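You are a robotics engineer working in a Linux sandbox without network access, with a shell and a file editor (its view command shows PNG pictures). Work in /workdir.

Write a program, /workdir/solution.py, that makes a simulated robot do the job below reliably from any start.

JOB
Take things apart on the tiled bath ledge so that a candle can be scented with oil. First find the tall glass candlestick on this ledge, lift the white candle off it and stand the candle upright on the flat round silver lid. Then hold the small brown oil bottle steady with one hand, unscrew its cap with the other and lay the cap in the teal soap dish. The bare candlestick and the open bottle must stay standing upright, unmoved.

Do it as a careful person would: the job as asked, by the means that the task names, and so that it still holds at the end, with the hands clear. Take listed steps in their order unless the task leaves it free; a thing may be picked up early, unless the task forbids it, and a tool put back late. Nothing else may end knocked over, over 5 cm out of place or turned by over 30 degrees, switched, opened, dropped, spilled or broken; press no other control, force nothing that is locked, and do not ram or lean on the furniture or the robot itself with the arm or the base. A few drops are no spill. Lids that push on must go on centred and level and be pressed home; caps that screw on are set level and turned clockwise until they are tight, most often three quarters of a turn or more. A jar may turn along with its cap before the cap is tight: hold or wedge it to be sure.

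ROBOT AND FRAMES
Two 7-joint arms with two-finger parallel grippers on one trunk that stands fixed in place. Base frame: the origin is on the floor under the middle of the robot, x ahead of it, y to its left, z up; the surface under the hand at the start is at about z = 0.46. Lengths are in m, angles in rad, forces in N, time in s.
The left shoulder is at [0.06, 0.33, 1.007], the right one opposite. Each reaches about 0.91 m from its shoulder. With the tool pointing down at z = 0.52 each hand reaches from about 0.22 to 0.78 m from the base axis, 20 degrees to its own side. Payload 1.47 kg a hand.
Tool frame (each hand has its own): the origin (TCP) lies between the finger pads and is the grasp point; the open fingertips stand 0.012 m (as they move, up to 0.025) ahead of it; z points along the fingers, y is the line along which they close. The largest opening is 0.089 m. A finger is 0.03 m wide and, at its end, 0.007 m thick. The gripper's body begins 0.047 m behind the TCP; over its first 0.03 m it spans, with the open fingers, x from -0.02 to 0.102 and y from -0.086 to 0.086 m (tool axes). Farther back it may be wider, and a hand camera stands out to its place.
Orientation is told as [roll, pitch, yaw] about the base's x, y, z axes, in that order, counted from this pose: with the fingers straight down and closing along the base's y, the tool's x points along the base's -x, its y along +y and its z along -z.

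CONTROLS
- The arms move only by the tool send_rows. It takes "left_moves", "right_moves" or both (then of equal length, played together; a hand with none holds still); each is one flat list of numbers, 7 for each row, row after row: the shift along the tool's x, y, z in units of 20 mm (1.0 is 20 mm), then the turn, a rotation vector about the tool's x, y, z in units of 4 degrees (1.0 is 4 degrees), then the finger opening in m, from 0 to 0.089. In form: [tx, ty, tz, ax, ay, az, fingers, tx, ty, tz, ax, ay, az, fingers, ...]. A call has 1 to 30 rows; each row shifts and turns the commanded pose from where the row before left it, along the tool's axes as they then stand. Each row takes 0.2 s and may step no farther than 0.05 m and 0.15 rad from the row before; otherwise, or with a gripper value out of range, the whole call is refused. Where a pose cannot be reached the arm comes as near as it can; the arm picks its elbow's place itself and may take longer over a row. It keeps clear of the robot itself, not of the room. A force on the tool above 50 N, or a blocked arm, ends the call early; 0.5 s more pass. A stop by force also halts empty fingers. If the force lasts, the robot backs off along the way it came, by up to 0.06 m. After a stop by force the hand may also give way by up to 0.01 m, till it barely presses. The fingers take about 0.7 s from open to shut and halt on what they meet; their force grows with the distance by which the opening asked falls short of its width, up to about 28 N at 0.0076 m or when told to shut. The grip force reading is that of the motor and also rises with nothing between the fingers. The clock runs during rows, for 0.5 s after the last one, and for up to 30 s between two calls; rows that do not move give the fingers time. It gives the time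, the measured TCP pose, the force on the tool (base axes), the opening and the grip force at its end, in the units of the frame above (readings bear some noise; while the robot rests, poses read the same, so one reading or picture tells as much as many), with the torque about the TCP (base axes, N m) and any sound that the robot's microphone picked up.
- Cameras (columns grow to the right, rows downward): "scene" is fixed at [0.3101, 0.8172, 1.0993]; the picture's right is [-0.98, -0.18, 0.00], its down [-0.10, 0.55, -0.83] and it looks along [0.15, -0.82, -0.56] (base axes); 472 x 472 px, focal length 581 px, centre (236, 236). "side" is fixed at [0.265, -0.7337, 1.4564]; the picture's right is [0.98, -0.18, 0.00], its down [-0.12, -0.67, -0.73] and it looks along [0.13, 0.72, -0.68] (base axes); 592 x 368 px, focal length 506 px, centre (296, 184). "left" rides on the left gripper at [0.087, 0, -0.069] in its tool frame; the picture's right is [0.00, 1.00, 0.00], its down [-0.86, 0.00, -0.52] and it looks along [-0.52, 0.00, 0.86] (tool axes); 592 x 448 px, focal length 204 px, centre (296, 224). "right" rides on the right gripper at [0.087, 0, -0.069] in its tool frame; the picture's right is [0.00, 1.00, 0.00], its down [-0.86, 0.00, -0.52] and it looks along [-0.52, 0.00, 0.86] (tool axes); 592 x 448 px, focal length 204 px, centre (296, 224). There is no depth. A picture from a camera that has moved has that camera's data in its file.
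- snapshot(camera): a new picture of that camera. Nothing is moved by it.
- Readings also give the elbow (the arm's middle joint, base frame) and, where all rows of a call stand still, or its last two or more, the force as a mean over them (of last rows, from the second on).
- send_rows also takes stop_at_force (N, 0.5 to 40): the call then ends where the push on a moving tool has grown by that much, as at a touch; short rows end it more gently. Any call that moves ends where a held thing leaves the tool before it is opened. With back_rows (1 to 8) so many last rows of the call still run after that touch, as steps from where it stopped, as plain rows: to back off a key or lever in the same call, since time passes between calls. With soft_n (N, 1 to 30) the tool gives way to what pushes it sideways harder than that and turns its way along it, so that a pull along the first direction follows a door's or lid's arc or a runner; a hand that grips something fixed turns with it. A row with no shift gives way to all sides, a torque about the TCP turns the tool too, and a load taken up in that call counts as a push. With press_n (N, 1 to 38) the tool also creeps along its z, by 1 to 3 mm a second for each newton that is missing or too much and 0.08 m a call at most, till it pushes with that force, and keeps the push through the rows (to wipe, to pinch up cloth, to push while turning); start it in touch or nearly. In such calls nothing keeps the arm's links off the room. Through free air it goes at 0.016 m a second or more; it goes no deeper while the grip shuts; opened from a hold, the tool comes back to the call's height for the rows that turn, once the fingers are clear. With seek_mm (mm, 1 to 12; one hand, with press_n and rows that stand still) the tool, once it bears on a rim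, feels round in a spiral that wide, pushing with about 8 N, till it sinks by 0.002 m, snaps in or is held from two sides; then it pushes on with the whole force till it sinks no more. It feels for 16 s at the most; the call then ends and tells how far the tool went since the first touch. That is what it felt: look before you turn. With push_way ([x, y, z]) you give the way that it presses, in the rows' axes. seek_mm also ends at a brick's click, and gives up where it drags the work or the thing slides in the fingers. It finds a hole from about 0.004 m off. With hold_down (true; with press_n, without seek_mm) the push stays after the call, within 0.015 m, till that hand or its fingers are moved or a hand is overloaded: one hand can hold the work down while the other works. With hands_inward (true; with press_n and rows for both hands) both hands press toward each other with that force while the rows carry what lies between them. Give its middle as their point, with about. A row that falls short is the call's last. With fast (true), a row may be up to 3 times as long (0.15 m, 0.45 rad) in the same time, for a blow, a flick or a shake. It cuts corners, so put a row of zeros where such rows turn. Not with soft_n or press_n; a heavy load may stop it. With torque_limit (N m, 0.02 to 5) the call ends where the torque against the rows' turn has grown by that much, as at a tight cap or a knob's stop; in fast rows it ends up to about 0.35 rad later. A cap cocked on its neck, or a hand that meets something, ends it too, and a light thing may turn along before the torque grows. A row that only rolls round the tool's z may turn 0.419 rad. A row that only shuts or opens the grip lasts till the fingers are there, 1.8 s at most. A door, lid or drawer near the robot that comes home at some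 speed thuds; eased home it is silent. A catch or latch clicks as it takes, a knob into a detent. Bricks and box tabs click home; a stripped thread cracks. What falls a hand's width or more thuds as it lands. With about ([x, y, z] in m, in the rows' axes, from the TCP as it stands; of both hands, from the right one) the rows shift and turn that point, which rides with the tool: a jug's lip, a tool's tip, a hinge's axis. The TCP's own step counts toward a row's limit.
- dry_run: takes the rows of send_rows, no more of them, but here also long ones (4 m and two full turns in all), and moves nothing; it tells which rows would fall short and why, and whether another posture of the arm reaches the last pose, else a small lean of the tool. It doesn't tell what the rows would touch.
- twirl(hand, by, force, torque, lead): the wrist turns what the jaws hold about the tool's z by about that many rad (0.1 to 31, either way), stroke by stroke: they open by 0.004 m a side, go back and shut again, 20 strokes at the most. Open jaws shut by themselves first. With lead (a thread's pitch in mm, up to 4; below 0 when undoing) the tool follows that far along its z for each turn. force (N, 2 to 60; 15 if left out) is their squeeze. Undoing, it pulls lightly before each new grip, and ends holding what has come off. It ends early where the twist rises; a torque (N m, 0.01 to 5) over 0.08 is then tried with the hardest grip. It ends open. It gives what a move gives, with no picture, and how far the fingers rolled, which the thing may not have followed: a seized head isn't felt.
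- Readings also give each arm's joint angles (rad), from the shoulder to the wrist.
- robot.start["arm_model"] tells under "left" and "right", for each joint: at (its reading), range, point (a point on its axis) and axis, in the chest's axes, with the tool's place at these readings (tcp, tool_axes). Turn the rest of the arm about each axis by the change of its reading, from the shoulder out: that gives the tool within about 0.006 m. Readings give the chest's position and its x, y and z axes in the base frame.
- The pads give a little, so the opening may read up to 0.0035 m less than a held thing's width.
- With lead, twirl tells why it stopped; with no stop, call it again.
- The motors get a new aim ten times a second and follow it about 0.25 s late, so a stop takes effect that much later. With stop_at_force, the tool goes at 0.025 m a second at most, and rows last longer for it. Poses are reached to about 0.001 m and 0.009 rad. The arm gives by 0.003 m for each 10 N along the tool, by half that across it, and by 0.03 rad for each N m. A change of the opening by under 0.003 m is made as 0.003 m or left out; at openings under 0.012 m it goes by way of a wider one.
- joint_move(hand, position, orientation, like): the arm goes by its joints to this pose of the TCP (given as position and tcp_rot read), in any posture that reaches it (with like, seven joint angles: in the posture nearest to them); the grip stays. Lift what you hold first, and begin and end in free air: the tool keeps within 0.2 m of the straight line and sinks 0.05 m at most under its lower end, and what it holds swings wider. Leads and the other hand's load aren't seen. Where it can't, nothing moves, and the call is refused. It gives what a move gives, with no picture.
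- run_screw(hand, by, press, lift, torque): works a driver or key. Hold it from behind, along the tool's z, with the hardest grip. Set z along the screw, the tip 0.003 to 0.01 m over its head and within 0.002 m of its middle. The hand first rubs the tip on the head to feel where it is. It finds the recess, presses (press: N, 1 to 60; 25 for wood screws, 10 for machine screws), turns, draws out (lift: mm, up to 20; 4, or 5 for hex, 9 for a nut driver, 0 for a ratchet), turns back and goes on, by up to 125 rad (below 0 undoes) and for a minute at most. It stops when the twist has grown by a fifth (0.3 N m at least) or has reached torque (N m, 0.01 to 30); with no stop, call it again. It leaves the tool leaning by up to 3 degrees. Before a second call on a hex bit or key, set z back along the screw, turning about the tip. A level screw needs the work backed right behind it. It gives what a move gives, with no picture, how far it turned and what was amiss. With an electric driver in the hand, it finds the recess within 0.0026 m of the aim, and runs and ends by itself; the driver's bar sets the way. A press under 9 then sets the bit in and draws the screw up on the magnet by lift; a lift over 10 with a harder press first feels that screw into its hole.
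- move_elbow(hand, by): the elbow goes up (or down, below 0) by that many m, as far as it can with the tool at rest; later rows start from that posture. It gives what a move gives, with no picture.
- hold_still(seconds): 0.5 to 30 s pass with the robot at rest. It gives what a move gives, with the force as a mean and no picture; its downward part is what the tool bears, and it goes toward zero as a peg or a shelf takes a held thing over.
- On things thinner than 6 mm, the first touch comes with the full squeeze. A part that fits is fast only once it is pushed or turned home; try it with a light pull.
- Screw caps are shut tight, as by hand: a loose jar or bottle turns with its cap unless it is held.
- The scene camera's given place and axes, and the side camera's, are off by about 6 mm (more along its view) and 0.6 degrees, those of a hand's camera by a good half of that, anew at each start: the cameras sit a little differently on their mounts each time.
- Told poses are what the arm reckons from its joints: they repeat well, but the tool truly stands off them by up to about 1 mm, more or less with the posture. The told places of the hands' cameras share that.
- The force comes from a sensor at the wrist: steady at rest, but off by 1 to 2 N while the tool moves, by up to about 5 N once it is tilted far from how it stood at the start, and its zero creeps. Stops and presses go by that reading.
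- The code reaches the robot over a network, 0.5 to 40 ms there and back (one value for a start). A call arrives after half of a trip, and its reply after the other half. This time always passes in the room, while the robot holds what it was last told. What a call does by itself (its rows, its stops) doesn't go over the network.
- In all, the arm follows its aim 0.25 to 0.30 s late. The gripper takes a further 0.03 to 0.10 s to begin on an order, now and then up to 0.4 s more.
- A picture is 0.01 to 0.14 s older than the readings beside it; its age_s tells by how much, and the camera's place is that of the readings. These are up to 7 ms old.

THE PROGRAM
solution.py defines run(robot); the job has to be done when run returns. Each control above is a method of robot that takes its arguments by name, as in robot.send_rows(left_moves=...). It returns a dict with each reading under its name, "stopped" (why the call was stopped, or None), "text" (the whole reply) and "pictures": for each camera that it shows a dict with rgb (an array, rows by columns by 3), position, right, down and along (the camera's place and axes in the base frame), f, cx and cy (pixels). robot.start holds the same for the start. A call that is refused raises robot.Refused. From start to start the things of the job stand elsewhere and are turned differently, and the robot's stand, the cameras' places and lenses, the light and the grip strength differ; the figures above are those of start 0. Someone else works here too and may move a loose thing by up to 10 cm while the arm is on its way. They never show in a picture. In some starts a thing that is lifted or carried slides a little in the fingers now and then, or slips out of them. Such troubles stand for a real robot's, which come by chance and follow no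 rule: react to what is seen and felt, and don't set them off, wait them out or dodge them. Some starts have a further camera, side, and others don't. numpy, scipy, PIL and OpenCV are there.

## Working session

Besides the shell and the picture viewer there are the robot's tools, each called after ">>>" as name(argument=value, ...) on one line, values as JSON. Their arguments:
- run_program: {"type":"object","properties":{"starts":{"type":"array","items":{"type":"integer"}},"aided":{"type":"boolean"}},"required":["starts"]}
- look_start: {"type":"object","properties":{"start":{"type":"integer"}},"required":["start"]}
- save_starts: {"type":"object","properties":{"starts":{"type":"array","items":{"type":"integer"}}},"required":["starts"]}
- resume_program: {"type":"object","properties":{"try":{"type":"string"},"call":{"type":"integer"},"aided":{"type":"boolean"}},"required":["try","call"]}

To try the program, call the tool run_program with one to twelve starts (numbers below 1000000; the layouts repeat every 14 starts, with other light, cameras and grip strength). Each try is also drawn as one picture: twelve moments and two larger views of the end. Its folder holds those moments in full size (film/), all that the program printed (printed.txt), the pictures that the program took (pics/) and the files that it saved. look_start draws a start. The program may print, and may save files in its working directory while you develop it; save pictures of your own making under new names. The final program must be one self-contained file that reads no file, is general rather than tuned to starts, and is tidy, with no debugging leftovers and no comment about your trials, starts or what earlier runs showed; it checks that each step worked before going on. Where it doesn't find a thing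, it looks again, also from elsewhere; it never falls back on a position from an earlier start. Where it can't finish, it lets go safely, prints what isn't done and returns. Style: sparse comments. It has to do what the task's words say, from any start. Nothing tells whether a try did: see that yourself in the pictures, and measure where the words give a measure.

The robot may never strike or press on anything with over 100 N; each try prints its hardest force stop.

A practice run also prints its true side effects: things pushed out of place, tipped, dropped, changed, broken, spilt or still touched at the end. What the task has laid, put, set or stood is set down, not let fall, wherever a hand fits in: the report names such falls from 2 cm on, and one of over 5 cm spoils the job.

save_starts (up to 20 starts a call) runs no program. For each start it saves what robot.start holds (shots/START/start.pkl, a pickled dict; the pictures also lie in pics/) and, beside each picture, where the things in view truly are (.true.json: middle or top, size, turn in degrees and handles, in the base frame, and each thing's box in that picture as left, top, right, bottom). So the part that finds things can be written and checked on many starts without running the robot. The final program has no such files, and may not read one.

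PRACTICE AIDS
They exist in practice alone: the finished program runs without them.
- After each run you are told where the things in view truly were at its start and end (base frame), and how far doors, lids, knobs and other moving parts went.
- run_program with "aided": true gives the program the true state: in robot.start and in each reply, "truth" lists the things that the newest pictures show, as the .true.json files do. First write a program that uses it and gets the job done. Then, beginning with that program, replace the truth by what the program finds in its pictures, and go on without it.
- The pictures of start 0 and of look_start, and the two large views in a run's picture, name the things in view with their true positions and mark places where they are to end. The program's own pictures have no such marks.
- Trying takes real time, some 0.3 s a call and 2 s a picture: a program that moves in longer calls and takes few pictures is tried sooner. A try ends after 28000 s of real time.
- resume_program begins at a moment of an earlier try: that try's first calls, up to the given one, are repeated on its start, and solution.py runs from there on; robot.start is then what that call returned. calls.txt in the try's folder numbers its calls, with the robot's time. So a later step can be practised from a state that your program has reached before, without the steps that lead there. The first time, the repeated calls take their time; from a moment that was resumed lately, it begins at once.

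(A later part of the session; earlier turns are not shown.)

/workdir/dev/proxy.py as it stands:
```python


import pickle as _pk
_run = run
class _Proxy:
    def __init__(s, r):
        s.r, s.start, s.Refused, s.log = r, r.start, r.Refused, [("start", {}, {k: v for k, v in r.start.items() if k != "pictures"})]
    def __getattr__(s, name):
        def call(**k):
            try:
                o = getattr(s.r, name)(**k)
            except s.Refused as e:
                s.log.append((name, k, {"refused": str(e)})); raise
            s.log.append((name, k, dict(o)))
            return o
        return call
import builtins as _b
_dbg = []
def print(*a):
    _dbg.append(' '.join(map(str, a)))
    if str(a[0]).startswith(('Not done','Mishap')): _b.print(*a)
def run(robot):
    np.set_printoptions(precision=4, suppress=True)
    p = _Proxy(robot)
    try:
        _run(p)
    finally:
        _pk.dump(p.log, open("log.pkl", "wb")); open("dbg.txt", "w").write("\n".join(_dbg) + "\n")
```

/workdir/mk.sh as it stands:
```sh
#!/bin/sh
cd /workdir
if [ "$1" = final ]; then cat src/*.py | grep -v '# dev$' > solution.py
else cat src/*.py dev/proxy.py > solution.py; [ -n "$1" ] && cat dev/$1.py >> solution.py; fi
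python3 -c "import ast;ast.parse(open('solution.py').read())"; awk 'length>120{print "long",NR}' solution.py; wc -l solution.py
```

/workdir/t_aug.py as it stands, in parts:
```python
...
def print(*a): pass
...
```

>>> run_program(starts=[406,407,408,410,411,412,413,414,415,417,418,419])

```text
start 406: the program ran to its end; ended at 201 s after 142 calls; force stops 0; side effects: none; picture: runs/019_start406/film.png
truly, at the start (base frame, m): pillar candle middle [0.533, -0.016, 0.666], turned 20.0 degrees; candle lid middle [0.658, 0.191, 0.466], turned -45.0 degrees; oil dropper bottle middle [0.509, 0.141, 0.5], turned -45.0 degrees; soap on dish top [0.431, 0.24, 0.47], turned -177.0 degrees; tall glass candlestick middle [0.533, -0.016, 0.548], turned 20.0 degrees; silk rose middle [0.689, 0.012, 0.559], turned -45.0 degrees; lid middle [0.509, 0.141, 0.534], turned -45.0 degrees; soap dish middle [0.431, 0.24, 0.472], turned -177.0 degrees; leaf sprig middle [0.741, 0.048, 0.57], turned -45.0 degrees; silk rose middle [0.763, -0.038, 0.553], turned -45.0 degrees; clay mask jar middle [0.693, -0.41, 0.825], turned -125.0 degrees; silk rose middle [0.777, 0.074, 0.56], turned -45.0 degrees; first table drawer middle [0.474, -0.45, 0.682], slid to 0.0 (shut 0.0, open 0.34)
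truly, at the end (base frame, m): pillar candle middle [0.659, 0.191, 0.503], turned -4.0 degrees; candle lid middle [0.658, 0.191, 0.466], turned -45.0 degrees; oil dropper bottle middle [0.508, 0.14, 0.5], turned -46.0 degrees; soap on dish top [0.431, 0.24, 0.47], turned -177.0 degrees; tall glass candlestick middle [0.533, -0.016, 0.548], turned 20.0 degrees; lid middle [0.693, -0.41, 0.848], turned -125.0 degrees; clay mask jar middle [0.693, -0.41, 0.825], turned -125.0 degrees; hand towel middle [0.906, -0.273, 0.986], its own corners [[0.968, -0.194, 0.828], [0.818, -0.327, 0.831], [0.848, -0.354, 0.829], [0.99, -0.212, 0.836]], 9% lying open; lid middle [0.433, 0.238, 0.478], turned -82.0 degrees; soap dish middle [0.431, 0.24, 0.472], turned -177.0 degrees; first table drawer middle [0.474, -0.45, 0.682], slid to 0.0 (shut 0.0, open 0.34); leaf sprig middle [0.741, 0.048, 0.57], turned -45.0 degrees; leaf sprig middle [0.84, 0.157, 0.563], turned -45.0 degrees; jar candle middle [0.705, 0.476, 0.499], turned 119.0 degrees; silk rose middle [0.81, 0.133, 0.551], turned -45.0 degrees; silk rose middle [0.777, 0.074, 0.56], turned -45.0 degrees
truly, parts that move: first table drawer slides from 0 (shut) to 340 (open) mm: 0 at the start, 0 to 0 on the way, 0 at the end

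start 407: the program ran to its end; ended at 203 s after 142 calls; force stops 0; side effects: none; picture: runs/019_start407/film.png
truly, at the start (base frame, m): pillar candle middle [0.604, -0.116, 0.666], turned -149.0 degrees; candle lid middle [0.693, 0.156, 0.466], turned -45.0 degrees; oil dropper bottle middle [0.544, 0.106, 0.5], turned -45.0 degrees; soap on dish top [0.722, 0.362, 0.47], turned -100.0 degrees; tall glass candlestick middle [0.604, -0.116, 0.548], turned -149.0 degrees; silk rose middle [0.724, -0.023, 0.559], turned -45.0 degrees; leaf sprig middle [0.776, 0.013, 0.57], turned -45.0 degrees; lid middle [0.544, 0.106, 0.534], turned -45.0 degrees; silk rose middle [0.798, -0.073, 0.553], turned -45.0 degrees; lid middle [0.728, -0.445, 0.848], turned -125.0 degrees; silk rose middle [0.812, 0.039, 0.56], turned -45.0 degrees; clay mask jar middle [0.728, -0.445, 0.825], turned -125.0 degrees
truly, at the end (base frame, m): pillar candle middle [0.693, 0.155, 0.503], turned -109.0 degrees; candle lid middle [0.693, 0.156, 0.466], turned -45.0 degrees; oil dropper bottle middle [0.544, 0.107, 0.5], turned -45.0 degrees; soap on dish top [0.722, 0.362, 0.47], turned -100.0 degrees; tall glass candlestick middle [0.604, -0.116, 0.548], turned -149.0 degrees; lid middle [0.728, -0.445, 0.848], turned -125.0 degrees; clay mask jar middle [0.728, -0.445, 0.825], turned -125.0 degrees; hand towel middle [0.942, -0.308, 0.986], its own corners [[1.004, -0.229, 0.828], [0.854, -0.362, 0.831], [0.884, -0.389, 0.829], [1.025, -0.247, 0.836]], 9% lying open; lid middle [0.721, 0.362, 0.478], turned -94.0 degrees; soap dish middle [0.722, 0.362, 0.472], turned -100.0 degrees; leaf sprig middle [0.875, 0.122, 0.563], turned -45.0 degrees; silk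 rose middle [0.897, 0.159, 0.548], turned -45.0 degrees; silk rose middle [0.845, 0.098, 0.551], turned -45.0 degrees; makeup brush middle [0.711, -0.548, 0.816], turned -41.0 degrees; first table drawer middle [0.51, -0.485, 0.682], slid to 0.0 (shut 0.0, open 0.34); leaf sprig middle [0.776, 0.013, 0.57], turned -45.0 degrees
truly, parts that move: first table drawer slides from 0 (shut) to 340 (open) mm: 0 at the start, 0 to 0 on the way, 0 at the end

start 408: the program ran to its end; ended at 203 s after 142 calls; force stops 0; side effects: none; picture: runs/019_start408/film.png
truly, at the start (base frame, m): pillar candle middle [0.648, -0.153, 0.666], turned 89.0 degrees; candle lid middle [0.693, 0.156, 0.466], turned -45.0 degrees; oil dropper bottle middle [0.544, 0.106, 0.5], turned -45.0 degrees; soap on dish top [0.571, 0.255, 0.47], turned -146.0 degrees; tall glass candlestick middle [0.648, -0.153, 0.548], turned 89.0 degrees; lid middle [0.728, -0.445, 0.848], turned -125.0 degrees; lid middle [0.544, 0.106, 0.534], turned -45.0 degrees; clay mask jar middle [0.728, -0.445, 0.825], turned -125.0 degrees; silk rose middle [0.724, -0.024, 0.559], turned -45.0 degrees; first table drawer middle [0.509, -0.486, 0.682], slid to 0.0 (shut 0.0, open 0.34); leaf sprig middle [0.776, 0.013, 0.57], turned -45.0 degrees; silk rose middle [0.798, -0.073, 0.553], turned -45.0 degrees; soap dish middle [0.571, 0.255, 0.472], turned -146.0 degrees
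truly, at the end (base frame, m): pillar candle middle [0.696, 0.155, 0.503], turned 159.0 degrees; candle lid middle [0.693, 0.156, 0.466], turned -45.0 degrees; oil dropper bottle middle [0.545, 0.105, 0.5], turned -47.0 degrees; soap on dish top [0.571, 0.255, 0.47], turned -146.0 degrees; tall glass candlestick middle [0.648, -0.153, 0.548], turned 89.0 degrees; lid middle [0.728, -0.445, 0.848], turned -125.0 degrees; clay mask jar middle [0.728, -0.445, 0.825], turned -125.0 degrees; hand towel middle [0.942, -0.308, 0.986], its own corners [[1.004, -0.23, 0.828], [0.854, -0.362, 0.831], [0.884, -0.39, 0.829], [1.025, -0.248, 0.836]], 9% lying open; lid middle [0.572, 0.25, 0.478], turned -81.0 degrees; soap dish middle [0.571, 0.255, 0.472], turned -146.0 degrees; jar candle middle [0.705, 0.388, 0.499], turned 21.0 degrees; leaf sprig middle [0.875, 0.121, 0.563], turned -45.0 degrees; leaf sprig middle [0.776, 0.013, 0.57], turned -45.0 degrees; stylus middle [0.611, -0.582, 0.805], turned -37.0 degrees; silk rose middle [0.845, 0.098, 0.551], turned -45.0 degrees; makeup brush middle [0.711, -0.548, 0.816], turned -41.0 degrees
truly, parts that move: first table drawer slides from 0 (shut) to 340 (open) mm: 0 at the start, 0 to 0 on the way, 0 at the end

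start 410: the program ran to its end; ended at 199 s after 142 calls; force stops 0; side effects: none; picture: runs/019_start410/film.png
truly, at the start (base frame, m): pillar candle middle [0.661, -0.155, 0.666], turned -175.0 degrees; candle lid middle [0.693, 0.156, 0.466], turned -45.0 degrees; oil dropper bottle middle [0.544, 0.106, 0.5], turned -45.0 degrees; soap on dish top [0.527, 0.236, 0.47], turned 131.0 degrees; tall glass candlestick middle [0.661, -0.155, 0.548], turned -175.0 degrees; tablet middle [0.499, -0.739, 0.805], turned -137.0 degrees; stylus middle [0.611, -0.582, 0.805], turned -37.0 degrees; makeup brush middle [0.711, -0.548, 0.816], turned -41.0 degrees; charging stand middle [0.817, -0.774, 0.869], turned -135.0 degrees; lid middle [0.728, -0.445, 0.848], turned -125.0 degrees; clay mask jar middle [0.728, -0.445, 0.825], turned -125.0 degrees; first table drawer middle [0.51, -0.485, 0.682], slid to 0.0 (shut 0.0, open 0.34); candle lighter middle [0.345, -0.9, 0.81], turned -45.0 degrees; pillar candle middle [0.637, -1.018, 0.845], turned -45.0 degrees; hairbrush middle [0.924, -0.603, 0.82], turned -42.0 degrees; candle snuffer middle [0.292, -0.956, 0.824], turned -42.0 degrees
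truly, at the end (base frame, m): pillar candle middle [0.696, 0.155, 0.503], turned -160.0 degrees; candle lid middle [0.693, 0.156, 0.466], turned -45.0 degrees; oil dropper bottle middle [0.544, 0.107, 0.5], turned -46.0 degrees; soap on dish top [0.527, 0.236, 0.47], turned 131.0 degrees; tall glass candlestick middle [0.661, -0.155, 0.548], turned -175.0 degrees; lid middle [0.728, -0.445, 0.848], turned -125.0 degrees; clay mask jar middle [0.728, -0.445, 0.825], turned -125.0 degrees; hand towel middle [0.942, -0.308, 0.986], its own corners [[1.004, -0.229, 0.828], [0.854, -0.362, 0.831], [0.884, -0.389, 0.829], [1.025, -0.247, 0.836]], 9% lying open; lid middle [0.525, 0.236, 0.478], turned -109.0 degrees; soap dish middle [0.527, 0.236, 0.472], turned 131.0 degrees; leaf sprig middle [0.875, 0.122, 0.563], turned -45.0 degrees; makeup brush middle [0.711, -0.548, 0.816], turned -41.0 degrees; leaf sprig middle [0.776, 0.013, 0.57], turned -45.0 degrees; first table drawer middle [0.51, -0.485, 0.682], slid to 0.0 (shut 0.0, open 0.34); silk rose middle [0.845, 0.098, 0.551], turned -45.0 degrees; silk rose middle [0.812, 0.039, 0.56], turned -45.0 degrees
truly, parts that move: first table drawer slides from 0 (shut) to 340 (open) mm: 0 at the start, 0 to 0 on the way, 0 at the end

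start 411: the program ran to its end; ended at 240 s after 195 calls; force stops 0; side effects: none; picture: runs/019_start411/film.png
truly, at the start (base frame, m): pillar candle middle [0.619, 0.048, 0.666], turned -173.0 degrees; candle lid middle [0.693, 0.156, 0.466], turned -45.0 degrees; oil dropper bottle middle [0.544, 0.106, 0.5], turned -45.0 degrees; soap on dish top [0.473, 0.222, 0.47], turned -133.0 degrees; tall glass candlestick middle [0.619, 0.048, 0.548], turned -173.0 degrees; lid middle [0.544, 0.106, 0.534], turned -45.0 degrees; silk rose middle [0.724, -0.023, 0.559], turned -45.0 degrees; first table drawer middle [0.51, -0.485, 0.682], slid to 0.0 (shut 0.0, open 0.34); leaf sprig middle [0.776, 0.013, 0.57], turned -45.0 degrees; silk rose middle [0.798, -0.073, 0.553], turned -45.0 degrees; clay mask jar middle [0.728, -0.445, 0.825], turned -125.0 degrees
truly, at the end (base frame, m): pillar candle middle [0.692, 0.155, 0.503], turned 161.0 degrees; candle lid middle [0.693, 0.156, 0.466], turned -45.0 degrees; oil dropper bottle middle [0.545, 0.105, 0.5], turned -43.0 degrees; soap on dish top [0.473, 0.222, 0.47], turned -133.0 degrees; tall glass candlestick middle [0.619, 0.048, 0.548], turned -173.0 degrees; lid middle [0.728, -0.445, 0.848], turned -125.0 degrees; clay mask jar middle [0.728, -0.445, 0.825], turned -125.0 degrees; hand towel middle [0.942, -0.308, 0.986], its own corners [[1.004, -0.229, 0.828], [0.854, -0.362, 0.831], [0.884, -0.389, 0.829], [1.025, -0.247, 0.836]], 9% lying open; lid middle [0.472, 0.219, 0.478], turned -110.0 degrees; soap dish middle [0.473, 0.222, 0.472], turned -133.0 degrees; makeup brush middle [0.711, -0.548, 0.816], turned -41.0 degrees; leaf sprig middle [0.776, 0.013, 0.57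], turned -45.0 degrees; leaf sprig middle [0.875, 0.122, 0.563], turned -45.0 degrees; silk rose middle [0.845, 0.098, 0.551], turned -45.0 degrees
truly, parts that move: first table drawer slides from 0 (shut) to 340 (open) mm: 0 at the start, 0 to 0 on the way, 0 at the end

start 412: the program ran to its end; ended at 205 s after 142 calls; force stops 0; side effects: none; picture: runs/019_start412/film.png
truly, at the start (base frame, m): pillar candle middle [0.69, -0.198, 0.666], turned 74.0 degrees; candle lid middle [0.728, 0.12, 0.466], turned -45.0 degrees; oil dropper bottle middle [0.58, 0.071, 0.5], turned -45.0 degrees; soap on dish top [0.727, 0.373, 0.47], turned -1.0 degrees; tall glass candlestick middle [0.69, -0.198, 0.548], turned 74.0 degrees; tablet middle [0.534, -0.774, 0.805], turned -137.0 degrees; stylus middle [0.647, -0.617, 0.805], turned -37.0 degrees; makeup brush middle [0.746, -0.583, 0.816], turned -41.0 degrees; first table drawer middle [0.545, -0.521, 0.682], slid to 0.0 (shut 0.0, open 0.34); lid middle [0.764, -0.481, 0.848], turned -125.0 degrees; clay mask jar middle [0.764, -0.481, 0.825], turned -125.0 degrees; charging stand middle [0.852, -0.809, 0.869], turned -135.0 degrees; pillar candle middle [0.672, -1.053, 0.845], turned -45.0 degrees; charging stand cord middle [0.875, -0.911, 0.849]; hairbrush middle [0.959, -0.639, 0.82], turned -42.0 degrees
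truly, at the end (base frame, m): pillar candle middle [0.727, 0.118, 0.503], turned 88.0 degrees; candle lid middle [0.728, 0.121, 0.466], turned -45.0 degrees; oil dropper bottle middle [0.581, 0.07, 0.5], turned -47.0 degrees; soap on dish top [0.727, 0.373, 0.47], turned -1.0 degrees; tall glass candlestick middle [0.69, -0.198, 0.548], turned 74.0 degrees; lid middle [0.764, -0.481, 0.848], turned -125.0 degrees; clay mask jar middle [0.764, -0.481, 0.825], turned -125.0 degrees; lid middle [0.73, 0.379, 0.478], turned -115.0 degrees; soap dish middle [0.727, 0.373, 0.472], turned -1.0 degrees; hand towel middle [0.977, -0.343, 0.986], its own corners [[1.039, -0.264, 0.828], [0.889, -0.397, 0.831], [0.919, -0.425, 0.829], [1.061, -0.283, 0.836]], 9% lying open; leaf sprig middle [0.91, 0.086, 0.563], turned -45.0 degrees; silk rose middle [0.932, 0.124, 0.548], turned -45.0 degrees; silk rose middle [0.88, 0.063, 0.551], turned -45.0 degrees; jar candle middle [0.897, 0.257, 0.499], turned -44.0 degrees
truly, parts that move: first table drawer slides from 0 (shut) to 340 (open) mm: 0 at the start, 0 to 0 on the way, 0 at the end

start 413: the program ran to its end; ended at 206 s after 142 calls; force stops 0; side effects: none; picture: runs/019_start413/film.png
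truly, at the start (base frame, m): pillar candle middle [0.597, -0.068, 0.666], turned -56.0 degrees; candle lid middle [0.693, 0.156, 0.466], turned -45.0 degrees; oil dropper bottle middle [0.544, 0.106, 0.5], turned -45.0 degrees; soap on dish top [0.694, 0.419, 0.47], turned 138.0 degrees; tall glass candlestick middle [0.597, -0.068, 0.548], turned -56.0 degrees; stylus middle [0.611, -0.582, 0.805], turned -37.0 degrees; tablet middle [0.499, -0.739, 0.805], turned -137.0 degrees; makeup brush middle [0.711, -0.548, 0.816], turned -41.0 degrees; lid middle [0.728, -0.445, 0.848], turned -125.0 degrees; clay mask jar middle [0.728, -0.445, 0.825], turned -125.0 degrees; candle lighter middle [0.345, -0.9, 0.81], turned -45.0 degrees; charging stand middle [0.817, -0.774, 0.869], turned -135.0 degrees; lid middle [0.544, 0.106, 0.534], turned -45.0 degrees; hairbrush middle [0.924, -0.603, 0.82], turned -42.0 degrees
truly, at the end (base frame, m): pillar candle middle [0.692, 0.154, 0.503], turned -45.0 degrees; candle lid middle [0.693, 0.156, 0.466], turned -45.0 degrees; oil dropper bottle middle [0.545, 0.106, 0.5], turned -45.0 degrees; soap on dish top [0.694, 0.419, 0.47], turned 138.0 degrees; tall glass candlestick middle [0.597, -0.068, 0.548], turned -56.0 degrees; lid middle [0.728, -0.445, 0.848], turned -125.0 degrees; clay mask jar middle [0.728, -0.445, 0.825], turned -125.0 degrees; hand towel middle [0.942, -0.308, 0.986], its own corners [[1.004, -0.229, 0.828], [0.854, -0.362, 0.831], [0.884, -0.389, 0.829], [1.025, -0.247, 0.836]], 9% lying open; lid middle [0.693, 0.419, 0.478], turned -104.0 degrees; soap dish middle [0.694, 0.419, 0.472], turned 138.0 degrees; leaf sprig middle [0.875, 0.122, 0.563], turned -45.0 degrees; stylus middle [0.611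, -0.582, 0.805], turned -37.0 degrees; makeup brush middle [0.711, -0.548, 0.816], turned -41.0 degrees; silk rose middle [0.897, 0.159, 0.548], turned -45.0 degrees; silk rose middle [0.845, 0.098, 0.551], turned -45.0 degrees
truly, parts that move: first table drawer slides from 0 (shut) to 340 (open) mm: 0 at the start, 0 to 0 on the way, 0 at the end

start 414: the program ran to its end; ended at 204 s after 144 calls; force stops 0; side effects: none; picture: runs/019_start414/film.png
truly, at the start (base frame, m): pillar candle middle [0.702, -0.041, 0.666], turned -45.0 degrees; candle lid middle [0.693, 0.227, 0.466], turned -45.0 degrees; oil dropper bottle middle [0.544, 0.177, 0.5], turned -45.0 degrees; soap on dish top [0.53, 0.306, 0.47], turned 60.0 degrees; tall glass candlestick middle [0.702, -0.041, 0.548], turned -45.0 degrees; lid middle [0.728, -0.374, 0.848], turned -125.0 degrees; clay mask jar middle [0.728, -0.374, 0.825], turned -125.0 degrees; first table drawer middle [0.51, -0.415, 0.682], slid to 0.0 (shut 0.0, open 0.34); silk rose middle [0.724, 0.047, 0.559], turned -45.0 degrees; silk rose middle [0.798, -0.002, 0.553], turned -45.0 degrees; leaf sprig middle [0.776, 0.084, 0.57], turned -45.0 degrees; hand towel middle [0.942, -0.237, 0.986], its own corners [[1.004, -0.158, 0.828], [0.854, -0.291, 0.831], [0.884, -0.319, 0.829], [1.025, -0.177, 0.836]], 9% lying open; stylus middle [0.611, -0.511, 0.805], turned -37.0 degrees; lid middle [0.544, 0.177, 0.534], turned -45.0 degrees; makeup brush middle [0.711, -0.477, 0.816], turned -41.0 degrees; silk rose middle [0.812, 0.11, 0.56], turned -45.0 degrees
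truly, at the end (base frame, m): pillar candle middle [0.694, 0.228, 0.503], turned -45.0 degrees; candle lid middle [0.693, 0.227, 0.466], turned -45.0 degrees; oil dropper bottle middle [0.544, 0.178, 0.5], turned -46.0 degrees; soap on dish top [0.53, 0.306, 0.47], turned 60.0 degrees; tall glass candlestick middle [0.702, -0.041, 0.548], turned -45.0 degrees; lid middle [0.728, -0.374, 0.848], turned -125.0 degrees; clay mask jar middle [0.728, -0.374, 0.825], turned -125.0 degrees; hand towel middle [0.942, -0.237, 0.986], its own corners [[1.004, -0.158, 0.828], [0.854, -0.291, 0.831], [0.884, -0.319, 0.829], [1.025, -0.177, 0.836]], 9% lying open; makeup brush middle [0.711, -0.477, 0.816], turned -41.0 degrees; lid middle [0.529, 0.305, 0.478], turned -105.0 degrees; first table drawer middle [0.51, -0.415, 0.682], slid to 0.0 (shut 0.0, open 0.34); soap dish middle [0.53, 0.306, 0.472], turned 60.0 degrees; jar candle middle [0.756, 0.444, 0.499], turned -96.0 degrees; leaf sprig middle [0.875, 0.192, 0.563], turned -45.0 degrees; leaf sprig middle [0.776, 0.084, 0.57], turned -45.0 degrees; silk rose middle [0.845, 0.169, 0.551], turned -45.0 degrees
truly, parts that move: first table drawer slides from 0 (shut) to 340 (open) mm: 0 at the start, 0 to 0 on the way, 0 at the end

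start 415: the program ran to its end; ended at 198 s after 144 calls; force stops 0; side effects: none; picture: runs/019_start415/film.png
truly, at the start (base frame, m): pillar candle middle [0.737, -0.076, 0.666], turned -45.0 degrees; candle lid middle [0.728, 0.191, 0.466], turned -45.0 degrees; oil dropper bottle middle [0.58, 0.142, 0.5], turned -45.0 degrees; soap on dish top [0.505, 0.231, 0.47], turned -27.0 degrees; tall glass candlestick middle [0.737, -0.076, 0.548], turned -45.0 degrees; first table drawer middle [0.545, -0.45, 0.682], slid to 0.0 (shut 0.0, open 0.34); clay mask jar middle [0.764, -0.41, 0.825], turned -125.0 degrees; lid middle [0.764, -0.41, 0.848], turned -125.0 degrees; silk rose middle [0.76, 0.012, 0.559], turned -45.0 degrees; silk rose middle [0.833, -0.037, 0.553], turned -45.0 degrees; leaf sprig middle [0.811, 0.048, 0.57], turned -45.0 degrees; stylus middle [0.646, -0.546, 0.805], turned -37.0 degrees; lid middle [0.58, 0.142, 0.534], turned -45.0 degrees; soap dish middle [0.505, 0.231, 0.472], turned -27.0 degrees; makeup brush middle [0.746, -0.512, 0.816], turned -41.0 degrees; silk rose middle [0.848, 0.075, 0.56], turned -45.0 degrees
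truly, at the end (base frame, m): pillar candle middle [0.728, 0.191, 0.503], turned -20.0 degrees; candle lid middle [0.728, 0.191, 0.466], turned -45.0 degrees; oil dropper bottle middle [0.58, 0.141, 0.5], turned -45.0 degrees; soap on dish top [0.505, 0.231, 0.47], turned -27.0 degrees; tall glass candlestick middle [0.737, -0.076, 0.548], turned -45.0 degrees; lid middle [0.764, -0.41, 0.848], turned -125.0 degrees; clay mask jar middle [0.764, -0.41, 0.825], turned -125.0 degrees; hand towel middle [0.977, -0.273, 0.986], its own corners [[1.039, -0.194, 0.828], [0.889, -0.326, 0.831], [0.919, -0.354, 0.829], [1.06, -0.212, 0.836]], 9% lying open; lid middle [0.505, 0.228, 0.478], turned -70.0 degrees; stylus middle [0.646, -0.546, 0.805], turned -37.0 degrees; jar candle middle [0.728, 0.403, 0.499], turned 4.0 degrees; first table drawer middle [0.545, -0.45, 0.682], slid to 0.0 (shut 0.0, open 0.34); soap dish middle [0.505, 0.231, 0.472], turned -27.0 degrees; makeup brush middle [0.746, -0.512, 0.816], turned -41.0 degrees; leaf sprig middle [0.811, 0.048, 0.57], turned -45.0 degrees; leaf sprig middle [0.91, 0.157, 0.563], turned -45.0 degrees
truly, parts that move: first table drawer slides from 0 (shut) to 340 (open) mm: 0 at the start, 0 to 0 on the way, 0 at the end

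start 417: the program ran to its end; ended at 209 s after 142 calls; force stops 0; side effects: none; picture: runs/019_start417/film.png
truly, at the start (base frame, m): pillar candle middle [0.555, -0.054, 0.666], turned -65.0 degrees; candle lid middle [0.728, 0.12, 0.466], turned -45.0 degrees; oil dropper bottle middle [0.58, 0.071, 0.5], turned -45.0 degrees; soap on dish top [0.726, 0.371, 0.47], turned -46.0 degrees; tall glass candlestick middle [0.555, -0.054, 0.548], turned -65.0 degrees; lid middle [0.58, 0.071, 0.534], turned -45.0 degrees; silk rose middle [0.76, -0.059, 0.559], turned -45.0 degrees; leaf sprig middle [0.811, -0.023, 0.57], turned -45.0 degrees; silk rose middle [0.833, -0.108, 0.553], turned -45.0 degrees; first table drawer middle [0.545, -0.521, 0.682], slid to 0.0 (shut 0.0, open 0.34)
truly, at the end (base frame, m): pillar candle middle [0.73, 0.12, 0.503], turned -87.0 degrees; candle lid middle [0.728, 0.12, 0.466], turned -45.0 degrees; oil dropper bottle middle [0.579, 0.072, 0.5], turned -44.0 degrees; soap on dish top [0.726, 0.371, 0.47], turned -46.0 degrees; tall glass candlestick middle [0.555, -0.054, 0.548], turned -65.0 degrees; lid middle [0.764, -0.481, 0.848], turned -125.0 degrees; clay mask jar middle [0.764, -0.481, 0.825], turned -125.0 degrees; lid middle [0.73, 0.375, 0.478], turned -111.0 degrees; soap dish middle [0.726, 0.371, 0.472], turned -46.0 degrees; hand towel middle [0.977, -0.344, 0.986], its own corners [[1.039, -0.265, 0.828], [0.889, -0.397, 0.831], [0.919, -0.425, 0.829], [1.06, -0.283, 0.836]], 9% lying open; leaf sprig middle [0.911, 0.086, 0.563], turned -45.0 degrees; silk rose middle [0.932, 0.123, 0.548], turned -45.0 degrees; silk rose middle [0.88, 0.062, 0.551], turned -45.0 degrees
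truly, parts that move: first table drawer slides from 0 (shut) to 340 (open) mm: 0 at the start, 0 to 0 on the way, 0 at the end

start 418: the program ran to its end; ended at 199 s after 142 calls; force stops 0; side effects: none; picture: runs/019_start418/film.png
truly, at the start (base frame, m): pillar candle middle [0.701, -0.133, 0.666], turned 15.0 degrees; candle lid middle [0.764, 0.156, 0.466], turned -45.0 degrees; oil dropper bottle middle [0.615, 0.106, 0.5], turned -45.0 degrees; soap on dish top [0.6, 0.252, 0.47], turned -59.0 degrees; tall glass candlestick middle [0.701, -0.133, 0.548], turned 15.0 degrees; tablet middle [0.569, -0.739, 0.805], turned -137.0 degrees; stylus middle [0.682, -0.582, 0.805], turned -37.0 degrees; candle lighter middle [0.415, -0.9, 0.81], turned -45.0 degrees; makeup brush middle [0.781, -0.548, 0.816], turned -41.0 degrees; first table drawer middle [0.58, -0.486, 0.682], slid to 0.0 (shut 0.0, open 0.34); charging stand middle [0.887, -0.774, 0.869], turned -135.0 degrees; lid middle [0.799, -0.445, 0.848], turned -125.0 degrees; clay mask jar middle [0.799, -0.445, 0.825], turned -125.0 degrees; candle snuffer middle [0.362, -0.956, 0.824], turned -42.0 degrees; pillar candle middle [0.707, -1.018, 0.845], turned -45.0 degrees; charging stand cord middle [0.91, -0.876, 0.849]
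truly, at the end (base frame, m): pillar candle middle [0.765, 0.156, 0.503], turned 61.0 degrees; candle lid middle [0.764, 0.156, 0.466], turned -45.0 degrees; oil dropper bottle middle [0.615, 0.106, 0.5], turned -45.0 degrees; soap on dish top [0.6, 0.252, 0.47], turned -59.0 degrees; tall glass candlestick middle [0.701, -0.133, 0.548], turned 15.0 degrees; lid middle [0.799, -0.445, 0.848], turned -125.0 degrees; clay mask jar middle [0.799, -0.445, 0.825], turned -125.0 degrees; lid middle [0.6, 0.255, 0.478], turned -109.0 degrees; soap dish middle [0.6, 0.252, 0.472], turned -59.0 degrees; first table drawer middle [0.58, -0.486, 0.682], slid to 0.0 (shut 0.0, open 0.34); hand towel middle [1.013, -0.308, 0.986], its own corners [[1.075, -0.23, 0.828], [0.924, -0.362, 0.831], [0.954, -0.39, 0.829], [1.096, -0.248, 0.836]], 9% lying open; leaf sprig middle [0.946, 0.121, 0.563], turned -45.0 degrees; stylus middle [0.682, -0.582, 0.805], turned -37.0 degrees; leaf sprig middle [0.847, 0.013, 0.57], turned -45.0 degrees; silk rose middle [0.916, 0.098, 0.551], turned -45.0 degrees; jar candle middle [0.883, 0.315, 0.499], turned -3.0 degrees
truly, parts that move: first table drawer slides from 0 (shut) to 340 (open) mm: 0 at the start, 0 to 0 on the way, 0 at the end

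start 419: the program ran to its end; ended at 203 s after 142 calls; force stops 0; side effects: none; picture: runs/019_start419/film.png
truly, at the start (base frame, m): pillar candle middle [0.515, -0.008, 0.666], turned -30.0 degrees; candle lid middle [0.658, 0.191, 0.466], turned -45.0 degrees; oil dropper bottle middle [0.509, 0.141, 0.5], turned -45.0 degrees; soap on dish top [0.523, 0.269, 0.47], turned 166.0 degrees; tall glass candlestick middle [0.515, -0.008, 0.548], turned -30.0 degrees; silk rose middle [0.689, 0.012, 0.559], turned -45.0 degrees; leaf sprig middle [0.741, 0.048, 0.57], turned -45.0 degrees; silk rose middle [0.763, -0.038, 0.553], turned -45.0 degrees; lid middle [0.509, 0.141, 0.534], turned -45.0 degrees; silk rose middle [0.777, 0.074, 0.56], turned -45.0 degrees; lid middle [0.693, -0.41, 0.848], turned -125.0 degrees; clay mask jar middle [0.693, -0.41, 0.825], turned -125.0 degrees
truly, at the end (base frame, m): pillar candle middle [0.659, 0.192, 0.503], turned -49.0 degrees; candle lid middle [0.658, 0.191, 0.466], turned -45.0 degrees; oil dropper bottle middle [0.508, 0.141, 0.5], turned -45.0 degrees; soap on dish top [0.523, 0.269, 0.47], turned 167.0 degrees; tall glass candlestick middle [0.515, -0.008, 0.548], turned -30.0 degrees; lid middle [0.693, -0.41, 0.848], turned -125.0 degrees; clay mask jar middle [0.693, -0.41, 0.825], turned -125.0 degrees; hand towel middle [0.906, -0.273, 0.986], its own corners [[0.968, -0.194, 0.828], [0.818, -0.327, 0.831], [0.848, -0.354, 0.829], [0.99, -0.212, 0.836]], 9% lying open; lid middle [0.523, 0.269, 0.478], turned -109.0 degrees; makeup brush middle [0.675, -0.513, 0.816], turned -41.0 degrees; soap dish middle [0.523, 0.269, 0.472], turned 167.0 degrees; leaf sprig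 middle [0.84, 0.157, 0.563], turned -45.0 degrees; leaf sprig middle [0.741, 0.048, 0.57], turned -45.0 degrees; silk rose middle [0.81, 0.133, 0.551], turned -45.0 degrees; silk rose middle [0.777, 0.074, 0.56], turned -45.0 degrees; silk rose middle [0.861, 0.194, 0.548], turned -45.0 degrees
truly, parts that move: first table drawer slides from 0 (shut) to 340 (open) mm: 0 at the start, 0 to 0 on the way, 0 at the end
```

```bash
cd /workdir && for d in runs/019*; do echo "$(basename $d) | $(grep touch $d/dbg.txt | sed 's/touch stopped in row [0-9]* *//; s/\] \[.*/]/' | tr '\n' ' ') | $(grep pull $d/dbg.txt | python3 -c "
import sys,re
print(*['%.1f'%(float(b)-float(a)) for l in sys.stdin for a,b in [re.findall(r'-?\d+\.\d*',l)[:2]]])") | $(grep loose $d/dbg.txt | awk '{printf "%s ", $2}') | $(grep -c 'None$' $d/dbg.txt)"; done; grep -h 'None$' runs/019*/dbg.txt | sort | uniq -c; ./mk.sh fake
```

```text
019_start406 | [ 0.0009 -0.0002  0.0001] [0.0014 0.0007 0.0009]  | -4.1 -3.3 -4.3 -5.4 0.1 | 0.95 0.95  | 0
019_start407 | [ 0.0005 -0.0013 -0.0003] [ 0.0008 -0.0006  0.0003]  | -2.7 -2.6 -1.9 -2.7 -0.4 | 0.97 0.95  | 0
019_start408 | [ 0.0019 -0.0008  0.0011] [ 0.0001 -0.0007  0.0004]  | -2.9 -3.5 -2.7 -4.2 -0.5 | 0.96 0.94  | 0
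019_start410 | [0.0015 0.0001 0.0004] [-0.0003 -0.0006  0.0004]  | -2.0 -2.5 -2.8 -1.7 -0.6 | 0.97 0.95  | 0
019_start411 | [ 0.0001 -0.0003  0.0022] [ 0.0004 -0.0008  0.0008]  | -3.4 -2.7 -2.8 -2.4 -3.1 -3.2 -3.1 -3.3 -3.1 -0.1 | 0.87 0.95  | 0
019_start412 | [-0.0006 -0.0004  0.0004] [-0.      0.0009 -0.0018]  | -3.4 -2.5 -2.4 -2.8 0.1 | 0.98 0.96  | 0
019_start413 | [ 0.0004 -0.0001 -0.0002] [ 0.0008 -0.0003  0.0015]  | -3.5 -3.3 -2.7 -2.7 -0.2 | 0.97 0.95  | 0
019_start414 | [0.0003 0.0002 0.0002] [ 0.0002  0.0007 -0.0009]  | -3.3 -3.2 -0.1 -3.3 0.4 | 0.97 0.95  | 0
019_start415 | [ 0.0006 -0.0003  0.0007] [0.0001 0.0004 0.0006]  | -3.8 -2.9 -3.2 -2.0 -0.2 | 0.93 0.96  | 0
019_start417 | [ 0.001  -0.0001  0.0087] [ 0.0014 -0.0004 -0.0018]  | -2.3 -2.7 -2.5 -2.0 -0.4 | 0.97 0.94  | 0
019_start418 | [-0.0003 -0.0011 -0.0001] [-0.001   0.0006 -0.0001]  | -1.9 -2.6 -2.4 -2.7 0.0 | 0.98 0.96  | 0
019_start419 | [ 0.0006 -0.0006  0.0008] [0.0011 0.0005 0.0006]  | -3.5 -4.3 -5.1 -3.3 0.0 | 0.97 0.94  | 0
long 1088
long 1143
long 1146
1151 solution.py
```

>>> run_program(starts=[1412,2802,5613,8405,9809], aided=true)

```text
start 1412: the program ran to its end; ended at 229 s after 160 calls; force stops 0; side effects: none; picture: runs/020_start1412/film.png
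truly, at the start (base frame, m): pillar candle middle [0.702, -0.133, 0.666], turned 15.0 degrees; candle lid middle [0.764, 0.156, 0.466], turned -45.0 degrees; oil dropper bottle middle [0.615, 0.106, 0.5], turned -45.0 degrees; soap on dish top [0.6, 0.253, 0.47], turned -59.0 degrees; tall glass candlestick middle [0.702, -0.133, 0.548], turned 15.0 degrees; lid middle [0.615, 0.106, 0.534], turned -45.0 degrees
truly, at the end (base frame, m): pillar candle middle [0.758, 0.158, 0.503], turned 63.0 degrees; candle lid middle [0.764, 0.156, 0.466], turned -45.0 degrees; oil dropper bottle middle [0.615, 0.105, 0.5], turned -47.0 degrees; soap on dish top [0.6, 0.253, 0.47], turned -59.0 degrees; tall glass candlestick middle [0.702, -0.133, 0.548], turned 15.0 degrees; lid middle [0.799, -0.445, 0.848], turned -125.0 degrees; clay mask jar middle [0.799, -0.445, 0.825], turned -125.0 degrees; lid middle [0.6, 0.251, 0.478], turned -112.0 degrees; soap dish middle [0.6, 0.253, 0.472], turned -59.0 degrees; hand towel middle [1.013, -0.308, 0.986], its own corners [[1.075, -0.229, 0.828], [0.924, -0.361, 0.831], [0.954, -0.389, 0.829], [1.096, -0.247, 0.836]], 9% lying open; first table drawer middle [0.58, -0.485, 0.682], slid to 0.0 (shut 0.0, open 0.34); leaf sprig middle [0.946, 0.122, 0.563], turned -45.0 degrees; leaf sprig middle [0.847, 0.013, 0.57], turned -45.0 degrees; stylus middle [0.682, -0.582, 0.805], turned -37.0 degrees; silk rose middle [0.916, 0.098, 0.551], turned -45.0 degrees; jar candle middle [0.883, 0.315, 0.499], turned -3.0 degrees
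truly, parts that move: first table drawer slides from 0 (shut) to 340 (open) mm: 0 at the start, 0 to 0 on the way, 0 at the end
scenario 1
Mishap: lost sight of the candle

start 2802: the program ran to its end; ended at 244 s after 177 calls; force stops 0; side effects: none; picture: runs/020_start2802/film.png
truly, at the start (base frame, m): pillar candle middle [0.648, -0.153, 0.666], turned 89.0 degrees; candle lid middle [0.693, 0.156, 0.466], turned -45.0 degrees; oil dropper bottle middle [0.544, 0.106, 0.5], turned -45.0 degrees; soap on dish top [0.571, 0.255, 0.47], turned -146.0 degrees; tall glass candlestick middle [0.648, -0.153, 0.548], turned 89.0 degrees; lid middle [0.544, 0.106, 0.534], turned -45.0 degrees; silk rose middle [0.724, -0.024, 0.559], turned -45.0 degrees; lid middle [0.728, -0.445, 0.848], turned -125.0 degrees; clay mask jar middle [0.728, -0.445, 0.825], turned -125.0 degrees; leaf sprig middle [0.776, 0.013, 0.57], turned -45.0 degrees; soap dish middle [0.571, 0.255, 0.472], turned -146.0 degrees; first table drawer middle [0.509, -0.486, 0.682], slid to 0.0 (shut 0.0, open 0.34); silk rose middle [0.798, -0.073, 0.553], turned -45.0 degrees
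truly, at the end (base frame, m): pillar candle middle [0.696, 0.157, 0.503], turned 159.0 degrees; candle lid middle [0.693, 0.156, 0.466], turned -45.0 degrees; oil dropper bottle middle [0.545, 0.105, 0.5], turned -46.0 degrees; soap on dish top [0.571, 0.255, 0.47], turned -146.0 degrees; tall glass candlestick middle [0.648, -0.153, 0.548], turned 89.0 degrees; lid middle [0.728, -0.445, 0.848], turned -125.0 degrees; clay mask jar middle [0.728, -0.445, 0.825], turned -125.0 degrees; hand towel middle [0.942, -0.308, 0.986], its own corners [[1.004, -0.23, 0.828], [0.854, -0.362, 0.831], [0.884, -0.39, 0.829], [1.025, -0.248, 0.836]], 9% lying open; lid middle [0.572, 0.252, 0.478], turned -81.0 degrees; soap dish middle [0.571, 0.255, 0.472], turned -146.0 degrees; jar candle middle [0.705, 0.388, 0.499], turned 21.0 degrees; leaf sprig middle [0.875, 0.121, 0.563], turned -45.0 degrees; stylus middle [0.611, -0.582, 0.805], turned -37.0 degrees; leaf sprig middle [0.776, 0.013, 0.57], turned -45.0 degrees; silk rose middle [0.845, 0.098, 0.551], turned -45.0 degrees; makeup brush middle [0.711, -0.548, 0.816], turned -41.0 degrees
truly, parts that move: first table drawer slides from 0 (shut) to 340 (open) mm: 0 at the start, 0 to 0 on the way, 0 at the end
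scenario 2
Mishap: lost sight of the lid
Mishap: lost sight of the bottle

start 5613: the program ran to its end; ended at 294 s after 206 calls; force stops 0; side effects: none; picture: runs/020_start5613/film.png
truly, at the start (base frame, m): pillar candle middle [0.515, -0.008, 0.666], turned -30.0 degrees; candle lid middle [0.658, 0.191, 0.466], turned -45.0 degrees; oil dropper bottle middle [0.509, 0.142, 0.5], turned -45.0 degrees; soap on dish top [0.522, 0.27, 0.47], turned 167.0 degrees; tall glass candlestick middle [0.515, -0.008, 0.548], turned -30.0 degrees; silk rose middle [0.689, 0.012, 0.559], turned -45.0 degrees; leaf sprig middle [0.741, 0.048, 0.57], turned -45.0 degrees; silk rose middle [0.763, -0.037, 0.553], turned -45.0 degrees; clay mask jar middle [0.693, -0.41, 0.825], turned -125.0 degrees; silk rose middle [0.777, 0.075, 0.56], turned -45.0 degrees; lid middle [0.509, 0.142, 0.534], turned -45.0 degrees; first table drawer middle [0.474, -0.45, 0.682], slid to 0.0 (shut 0.0, open 0.34); hand towel middle [0.907, -0.273, 0.986], its own corners [[0.969, -0.194, 0.828], [0.818, -0.326, 0.831], [0.848, -0.354, 0.829], [0.99, -0.212, 0.836]], 9% lying open; silk rose middle [0.81, 0.133, 0.551], turned -45.0 degrees; leaf sprig middle [0.84, 0.157, 0.563], turned -45.0 degrees
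truly, at the end (base frame, m): pillar candle middle [0.657, 0.191, 0.503], turned -77.0 degrees; candle lid middle [0.658, 0.191, 0.466], turned -45.0 degrees; oil dropper bottle middle [0.509, 0.141, 0.5], turned -46.0 degrees; soap on dish top [0.521, 0.27, 0.47], turned 167.0 degrees; tall glass candlestick middle [0.515, -0.008, 0.548], turned -30.0 degrees; lid middle [0.693, -0.41, 0.848], turned -125.0 degrees; hand towel middle [0.907, -0.273, 0.986], its own corners [[0.969, -0.194, 0.828], [0.818, -0.326, 0.831], [0.848, -0.354, 0.829], [0.99, -0.212, 0.836]], 9% lying open; lid middle [0.523, 0.271, 0.479], turned 31.0 degrees; makeup brush middle [0.675, -0.512, 0.816], turned -41.0 degrees; soap dish middle [0.521, 0.27, 0.472], turned 167.0 degrees; stylus middle [0.576, -0.546, 0.805], turned -37.0 degrees; leaf sprig middle [0.84, 0.157, 0.563], turned -45.0 degrees; first table drawer middle [0.474, -0.45, 0.682], slid to 0.0 (shut 0.0, open 0.34); leaf sprig middle [0.741, 0.048, 0.57], turned -45.0 degrees; silk rose middle [0.81, 0.133, 0.551], turned -45.0 degrees; silk rose middle [0.777, 0.075, 0.56], turned -45.0 degrees
truly, parts that move: first table drawer slides from 0 (shut) to 340 (open) mm: 0 at the start, 0 to 0 on the way, 0 at the end
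scenario 4
Mishap: the candle slipped out of the fingers
Mishap: the cap slipped out of the fingers

start 8405: the program ran to its end; ended at 119 s after 95 calls; force stops 0; side effects: pillar near is still touched; picture: runs/020_start8405/film.png
truly, at the start (base frame, m): pillar candle middle [0.619, 0.048, 0.666], turned -173.0 degrees; candle lid middle [0.693, 0.156, 0.466], turned -45.0 degrees; oil dropper bottle middle [0.544, 0.106, 0.5], turned -45.0 degrees; soap on dish top [0.473, 0.221, 0.47], turned -133.0 degrees; tall glass candlestick middle [0.619, 0.048, 0.548], turned -173.0 degrees; silk rose middle [0.724, -0.024, 0.559], turned -45.0 degrees; leaf sprig middle [0.776, 0.013, 0.57], turned -45.0 degrees; lid middle [0.728, -0.445, 0.848], turned -125.0 degrees; clay mask jar middle [0.728, -0.445, 0.825], turned -125.0 degrees; silk rose middle [0.798, -0.073, 0.553], turned -45.0 degrees; lid middle [0.544, 0.106, 0.534], turned -45.0 degrees; silk rose middle [0.812, 0.039, 0.56], turned -45.0 degrees; soap dish middle [0.473, 0.221, 0.472], turned -133.0 degrees
truly, at the end (base frame, m): pillar candle middle [0.522, 0.342, 0.828], turned 174.0 degrees; candle lid middle [0.693, 0.156, 0.466], turned -45.0 degrees; oil dropper bottle middle [0.544, 0.106, 0.5], turned -45.0 degrees; soap on dish top [0.473, 0.221, 0.47], turned -133.0 degrees; tall glass candlestick middle [0.619, 0.048, 0.548], turned -173.0 degrees; lid middle [0.728, -0.445, 0.848], turned -125.0 degrees; clay mask jar middle [0.728, -0.445, 0.825], turned -125.0 degrees; stylus middle [0.611, -0.582, 0.805], turned -37.0 degrees; makeup brush middle [0.711, -0.548, 0.816], turned -41.0 degrees; first table drawer middle [0.509, -0.486, 0.682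], slid to 0.0 (shut 0.0, open 0.34); lid middle [0.544, 0.106, 0.534], turned -45.0 degrees; soap dish middle [0.473, 0.221, 0.472], turned -133.0 degrees; tablet middle [0.499, -0.739, 0.805], turned -137.0 degrees; hand towel middle [0.942, -0.308, 0.986], its own corners [[1.004, -0.23, 0.828], [0.854, -0.362, 0.831], [0.884, -0.39, 0.829], [1.025, -0.248, 0.836]], 9% lying open
truly, parts that move: first table drawer slides from 0 (shut) to 340 (open) mm: 0 at the start, 0 to 0 on the way, 0 at the end
scenario 6
Mishap: faked loss of lid
Mishap: faked loss of lid
Mishap: faked loss of lid
Mishap: faked loss of lid
Mishap: faked loss of lid
Mishap: faked loss of lid
Not done: stand the candle on the lid; unscrew the cap and lay it in the dish; make sure of the result (faked loss of lid).

start 9809: the program ran to its end; ended at 273 s after 211 calls; force stops 0; side effects: none; picture: runs/020_start9809/film.png
truly, at the start (base frame, m): pillar candle middle [0.737, -0.076, 0.666], turned -45.0 degrees; candle lid middle [0.728, 0.191, 0.466], turned -45.0 degrees; oil dropper bottle middle [0.58, 0.141, 0.5], turned -45.0 degrees; soap on dish top [0.505, 0.231, 0.47], turned -27.0 degrees; tall glass candlestick middle [0.737, -0.076, 0.548], turned -45.0 degrees; tablet middle [0.534, -0.704, 0.805], turned -137.0 degrees; stylus middle [0.646, -0.547, 0.805], turned -37.0 degrees; makeup brush middle [0.746, -0.513, 0.816], turned -41.0 degrees; first table drawer middle [0.545, -0.45, 0.682], slid to 0.0 (shut 0.0, open 0.34); charging stand middle [0.852, -0.739, 0.869], turned -135.0 degrees; candle lighter middle [0.38, -0.865, 0.81], turned -45.0 degrees; lid middle [0.764, -0.41, 0.848], turned -125.0 degrees; clay mask jar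 middle [0.764, -0.41, 0.825], turned -125.0 degrees; candle snuffer middle [0.327, -0.921, 0.824], turned -42.0 degrees; charging stand plug middle [0.875, -0.875, 1.0], turned -135.0 degrees; hairbrush middle [0.959, -0.568, 0.82], turned -42.0 degrees
truly, at the end (base frame, m): pillar candle middle [0.73, 0.192, 0.503], turned -24.0 degrees; candle lid middle [0.728, 0.191, 0.466], turned -45.0 degrees; oil dropper bottle middle [0.581, 0.139, 0.5], turned -46.0 degrees; soap on dish top [0.505, 0.231, 0.47], turned -27.0 degrees; tall glass candlestick middle [0.737, -0.076, 0.548], turned -45.0 degrees; lid middle [0.764, -0.41, 0.848], turned -125.0 degrees; clay mask jar middle [0.764, -0.41, 0.825], turned -125.0 degrees; hand towel middle [0.977, -0.273, 0.986], its own corners [[1.039, -0.194, 0.828], [0.889, -0.327, 0.831], [0.919, -0.354, 0.829], [1.06, -0.212, 0.836]], 9% lying open; soap dish middle [0.505, 0.231, 0.472], turned -27.0 degrees; stylus middle [0.646, -0.547, 0.805], turned -37.0 degrees; first table drawer middle [0.545, -0.45, 0.682], slid to 0.0 (shut 0.0, open 0.34); jar candle middle [0.728, 0.403, 0.499], turned 3.0 degrees; makeup brush middle [0.746, -0.513, 0.816], turned -41.0 degrees
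truly, parts that move: first table drawer slides from 0 (shut) to 340 (open) mm: 0 at the start, 0 to 0 on the way, 0 at the end
scenario 7
Mishap: found no clear way to the bottle
Mishap: found no clear way to the bottle
Mishap: faked loss of dish
Mishap: faked loss of dish
Mishap: faked loss of dish
Mishap: faked loss of dish
Not done: unscrew the cap and lay it in the dish; make sure of the result (faked loss of dish).
```

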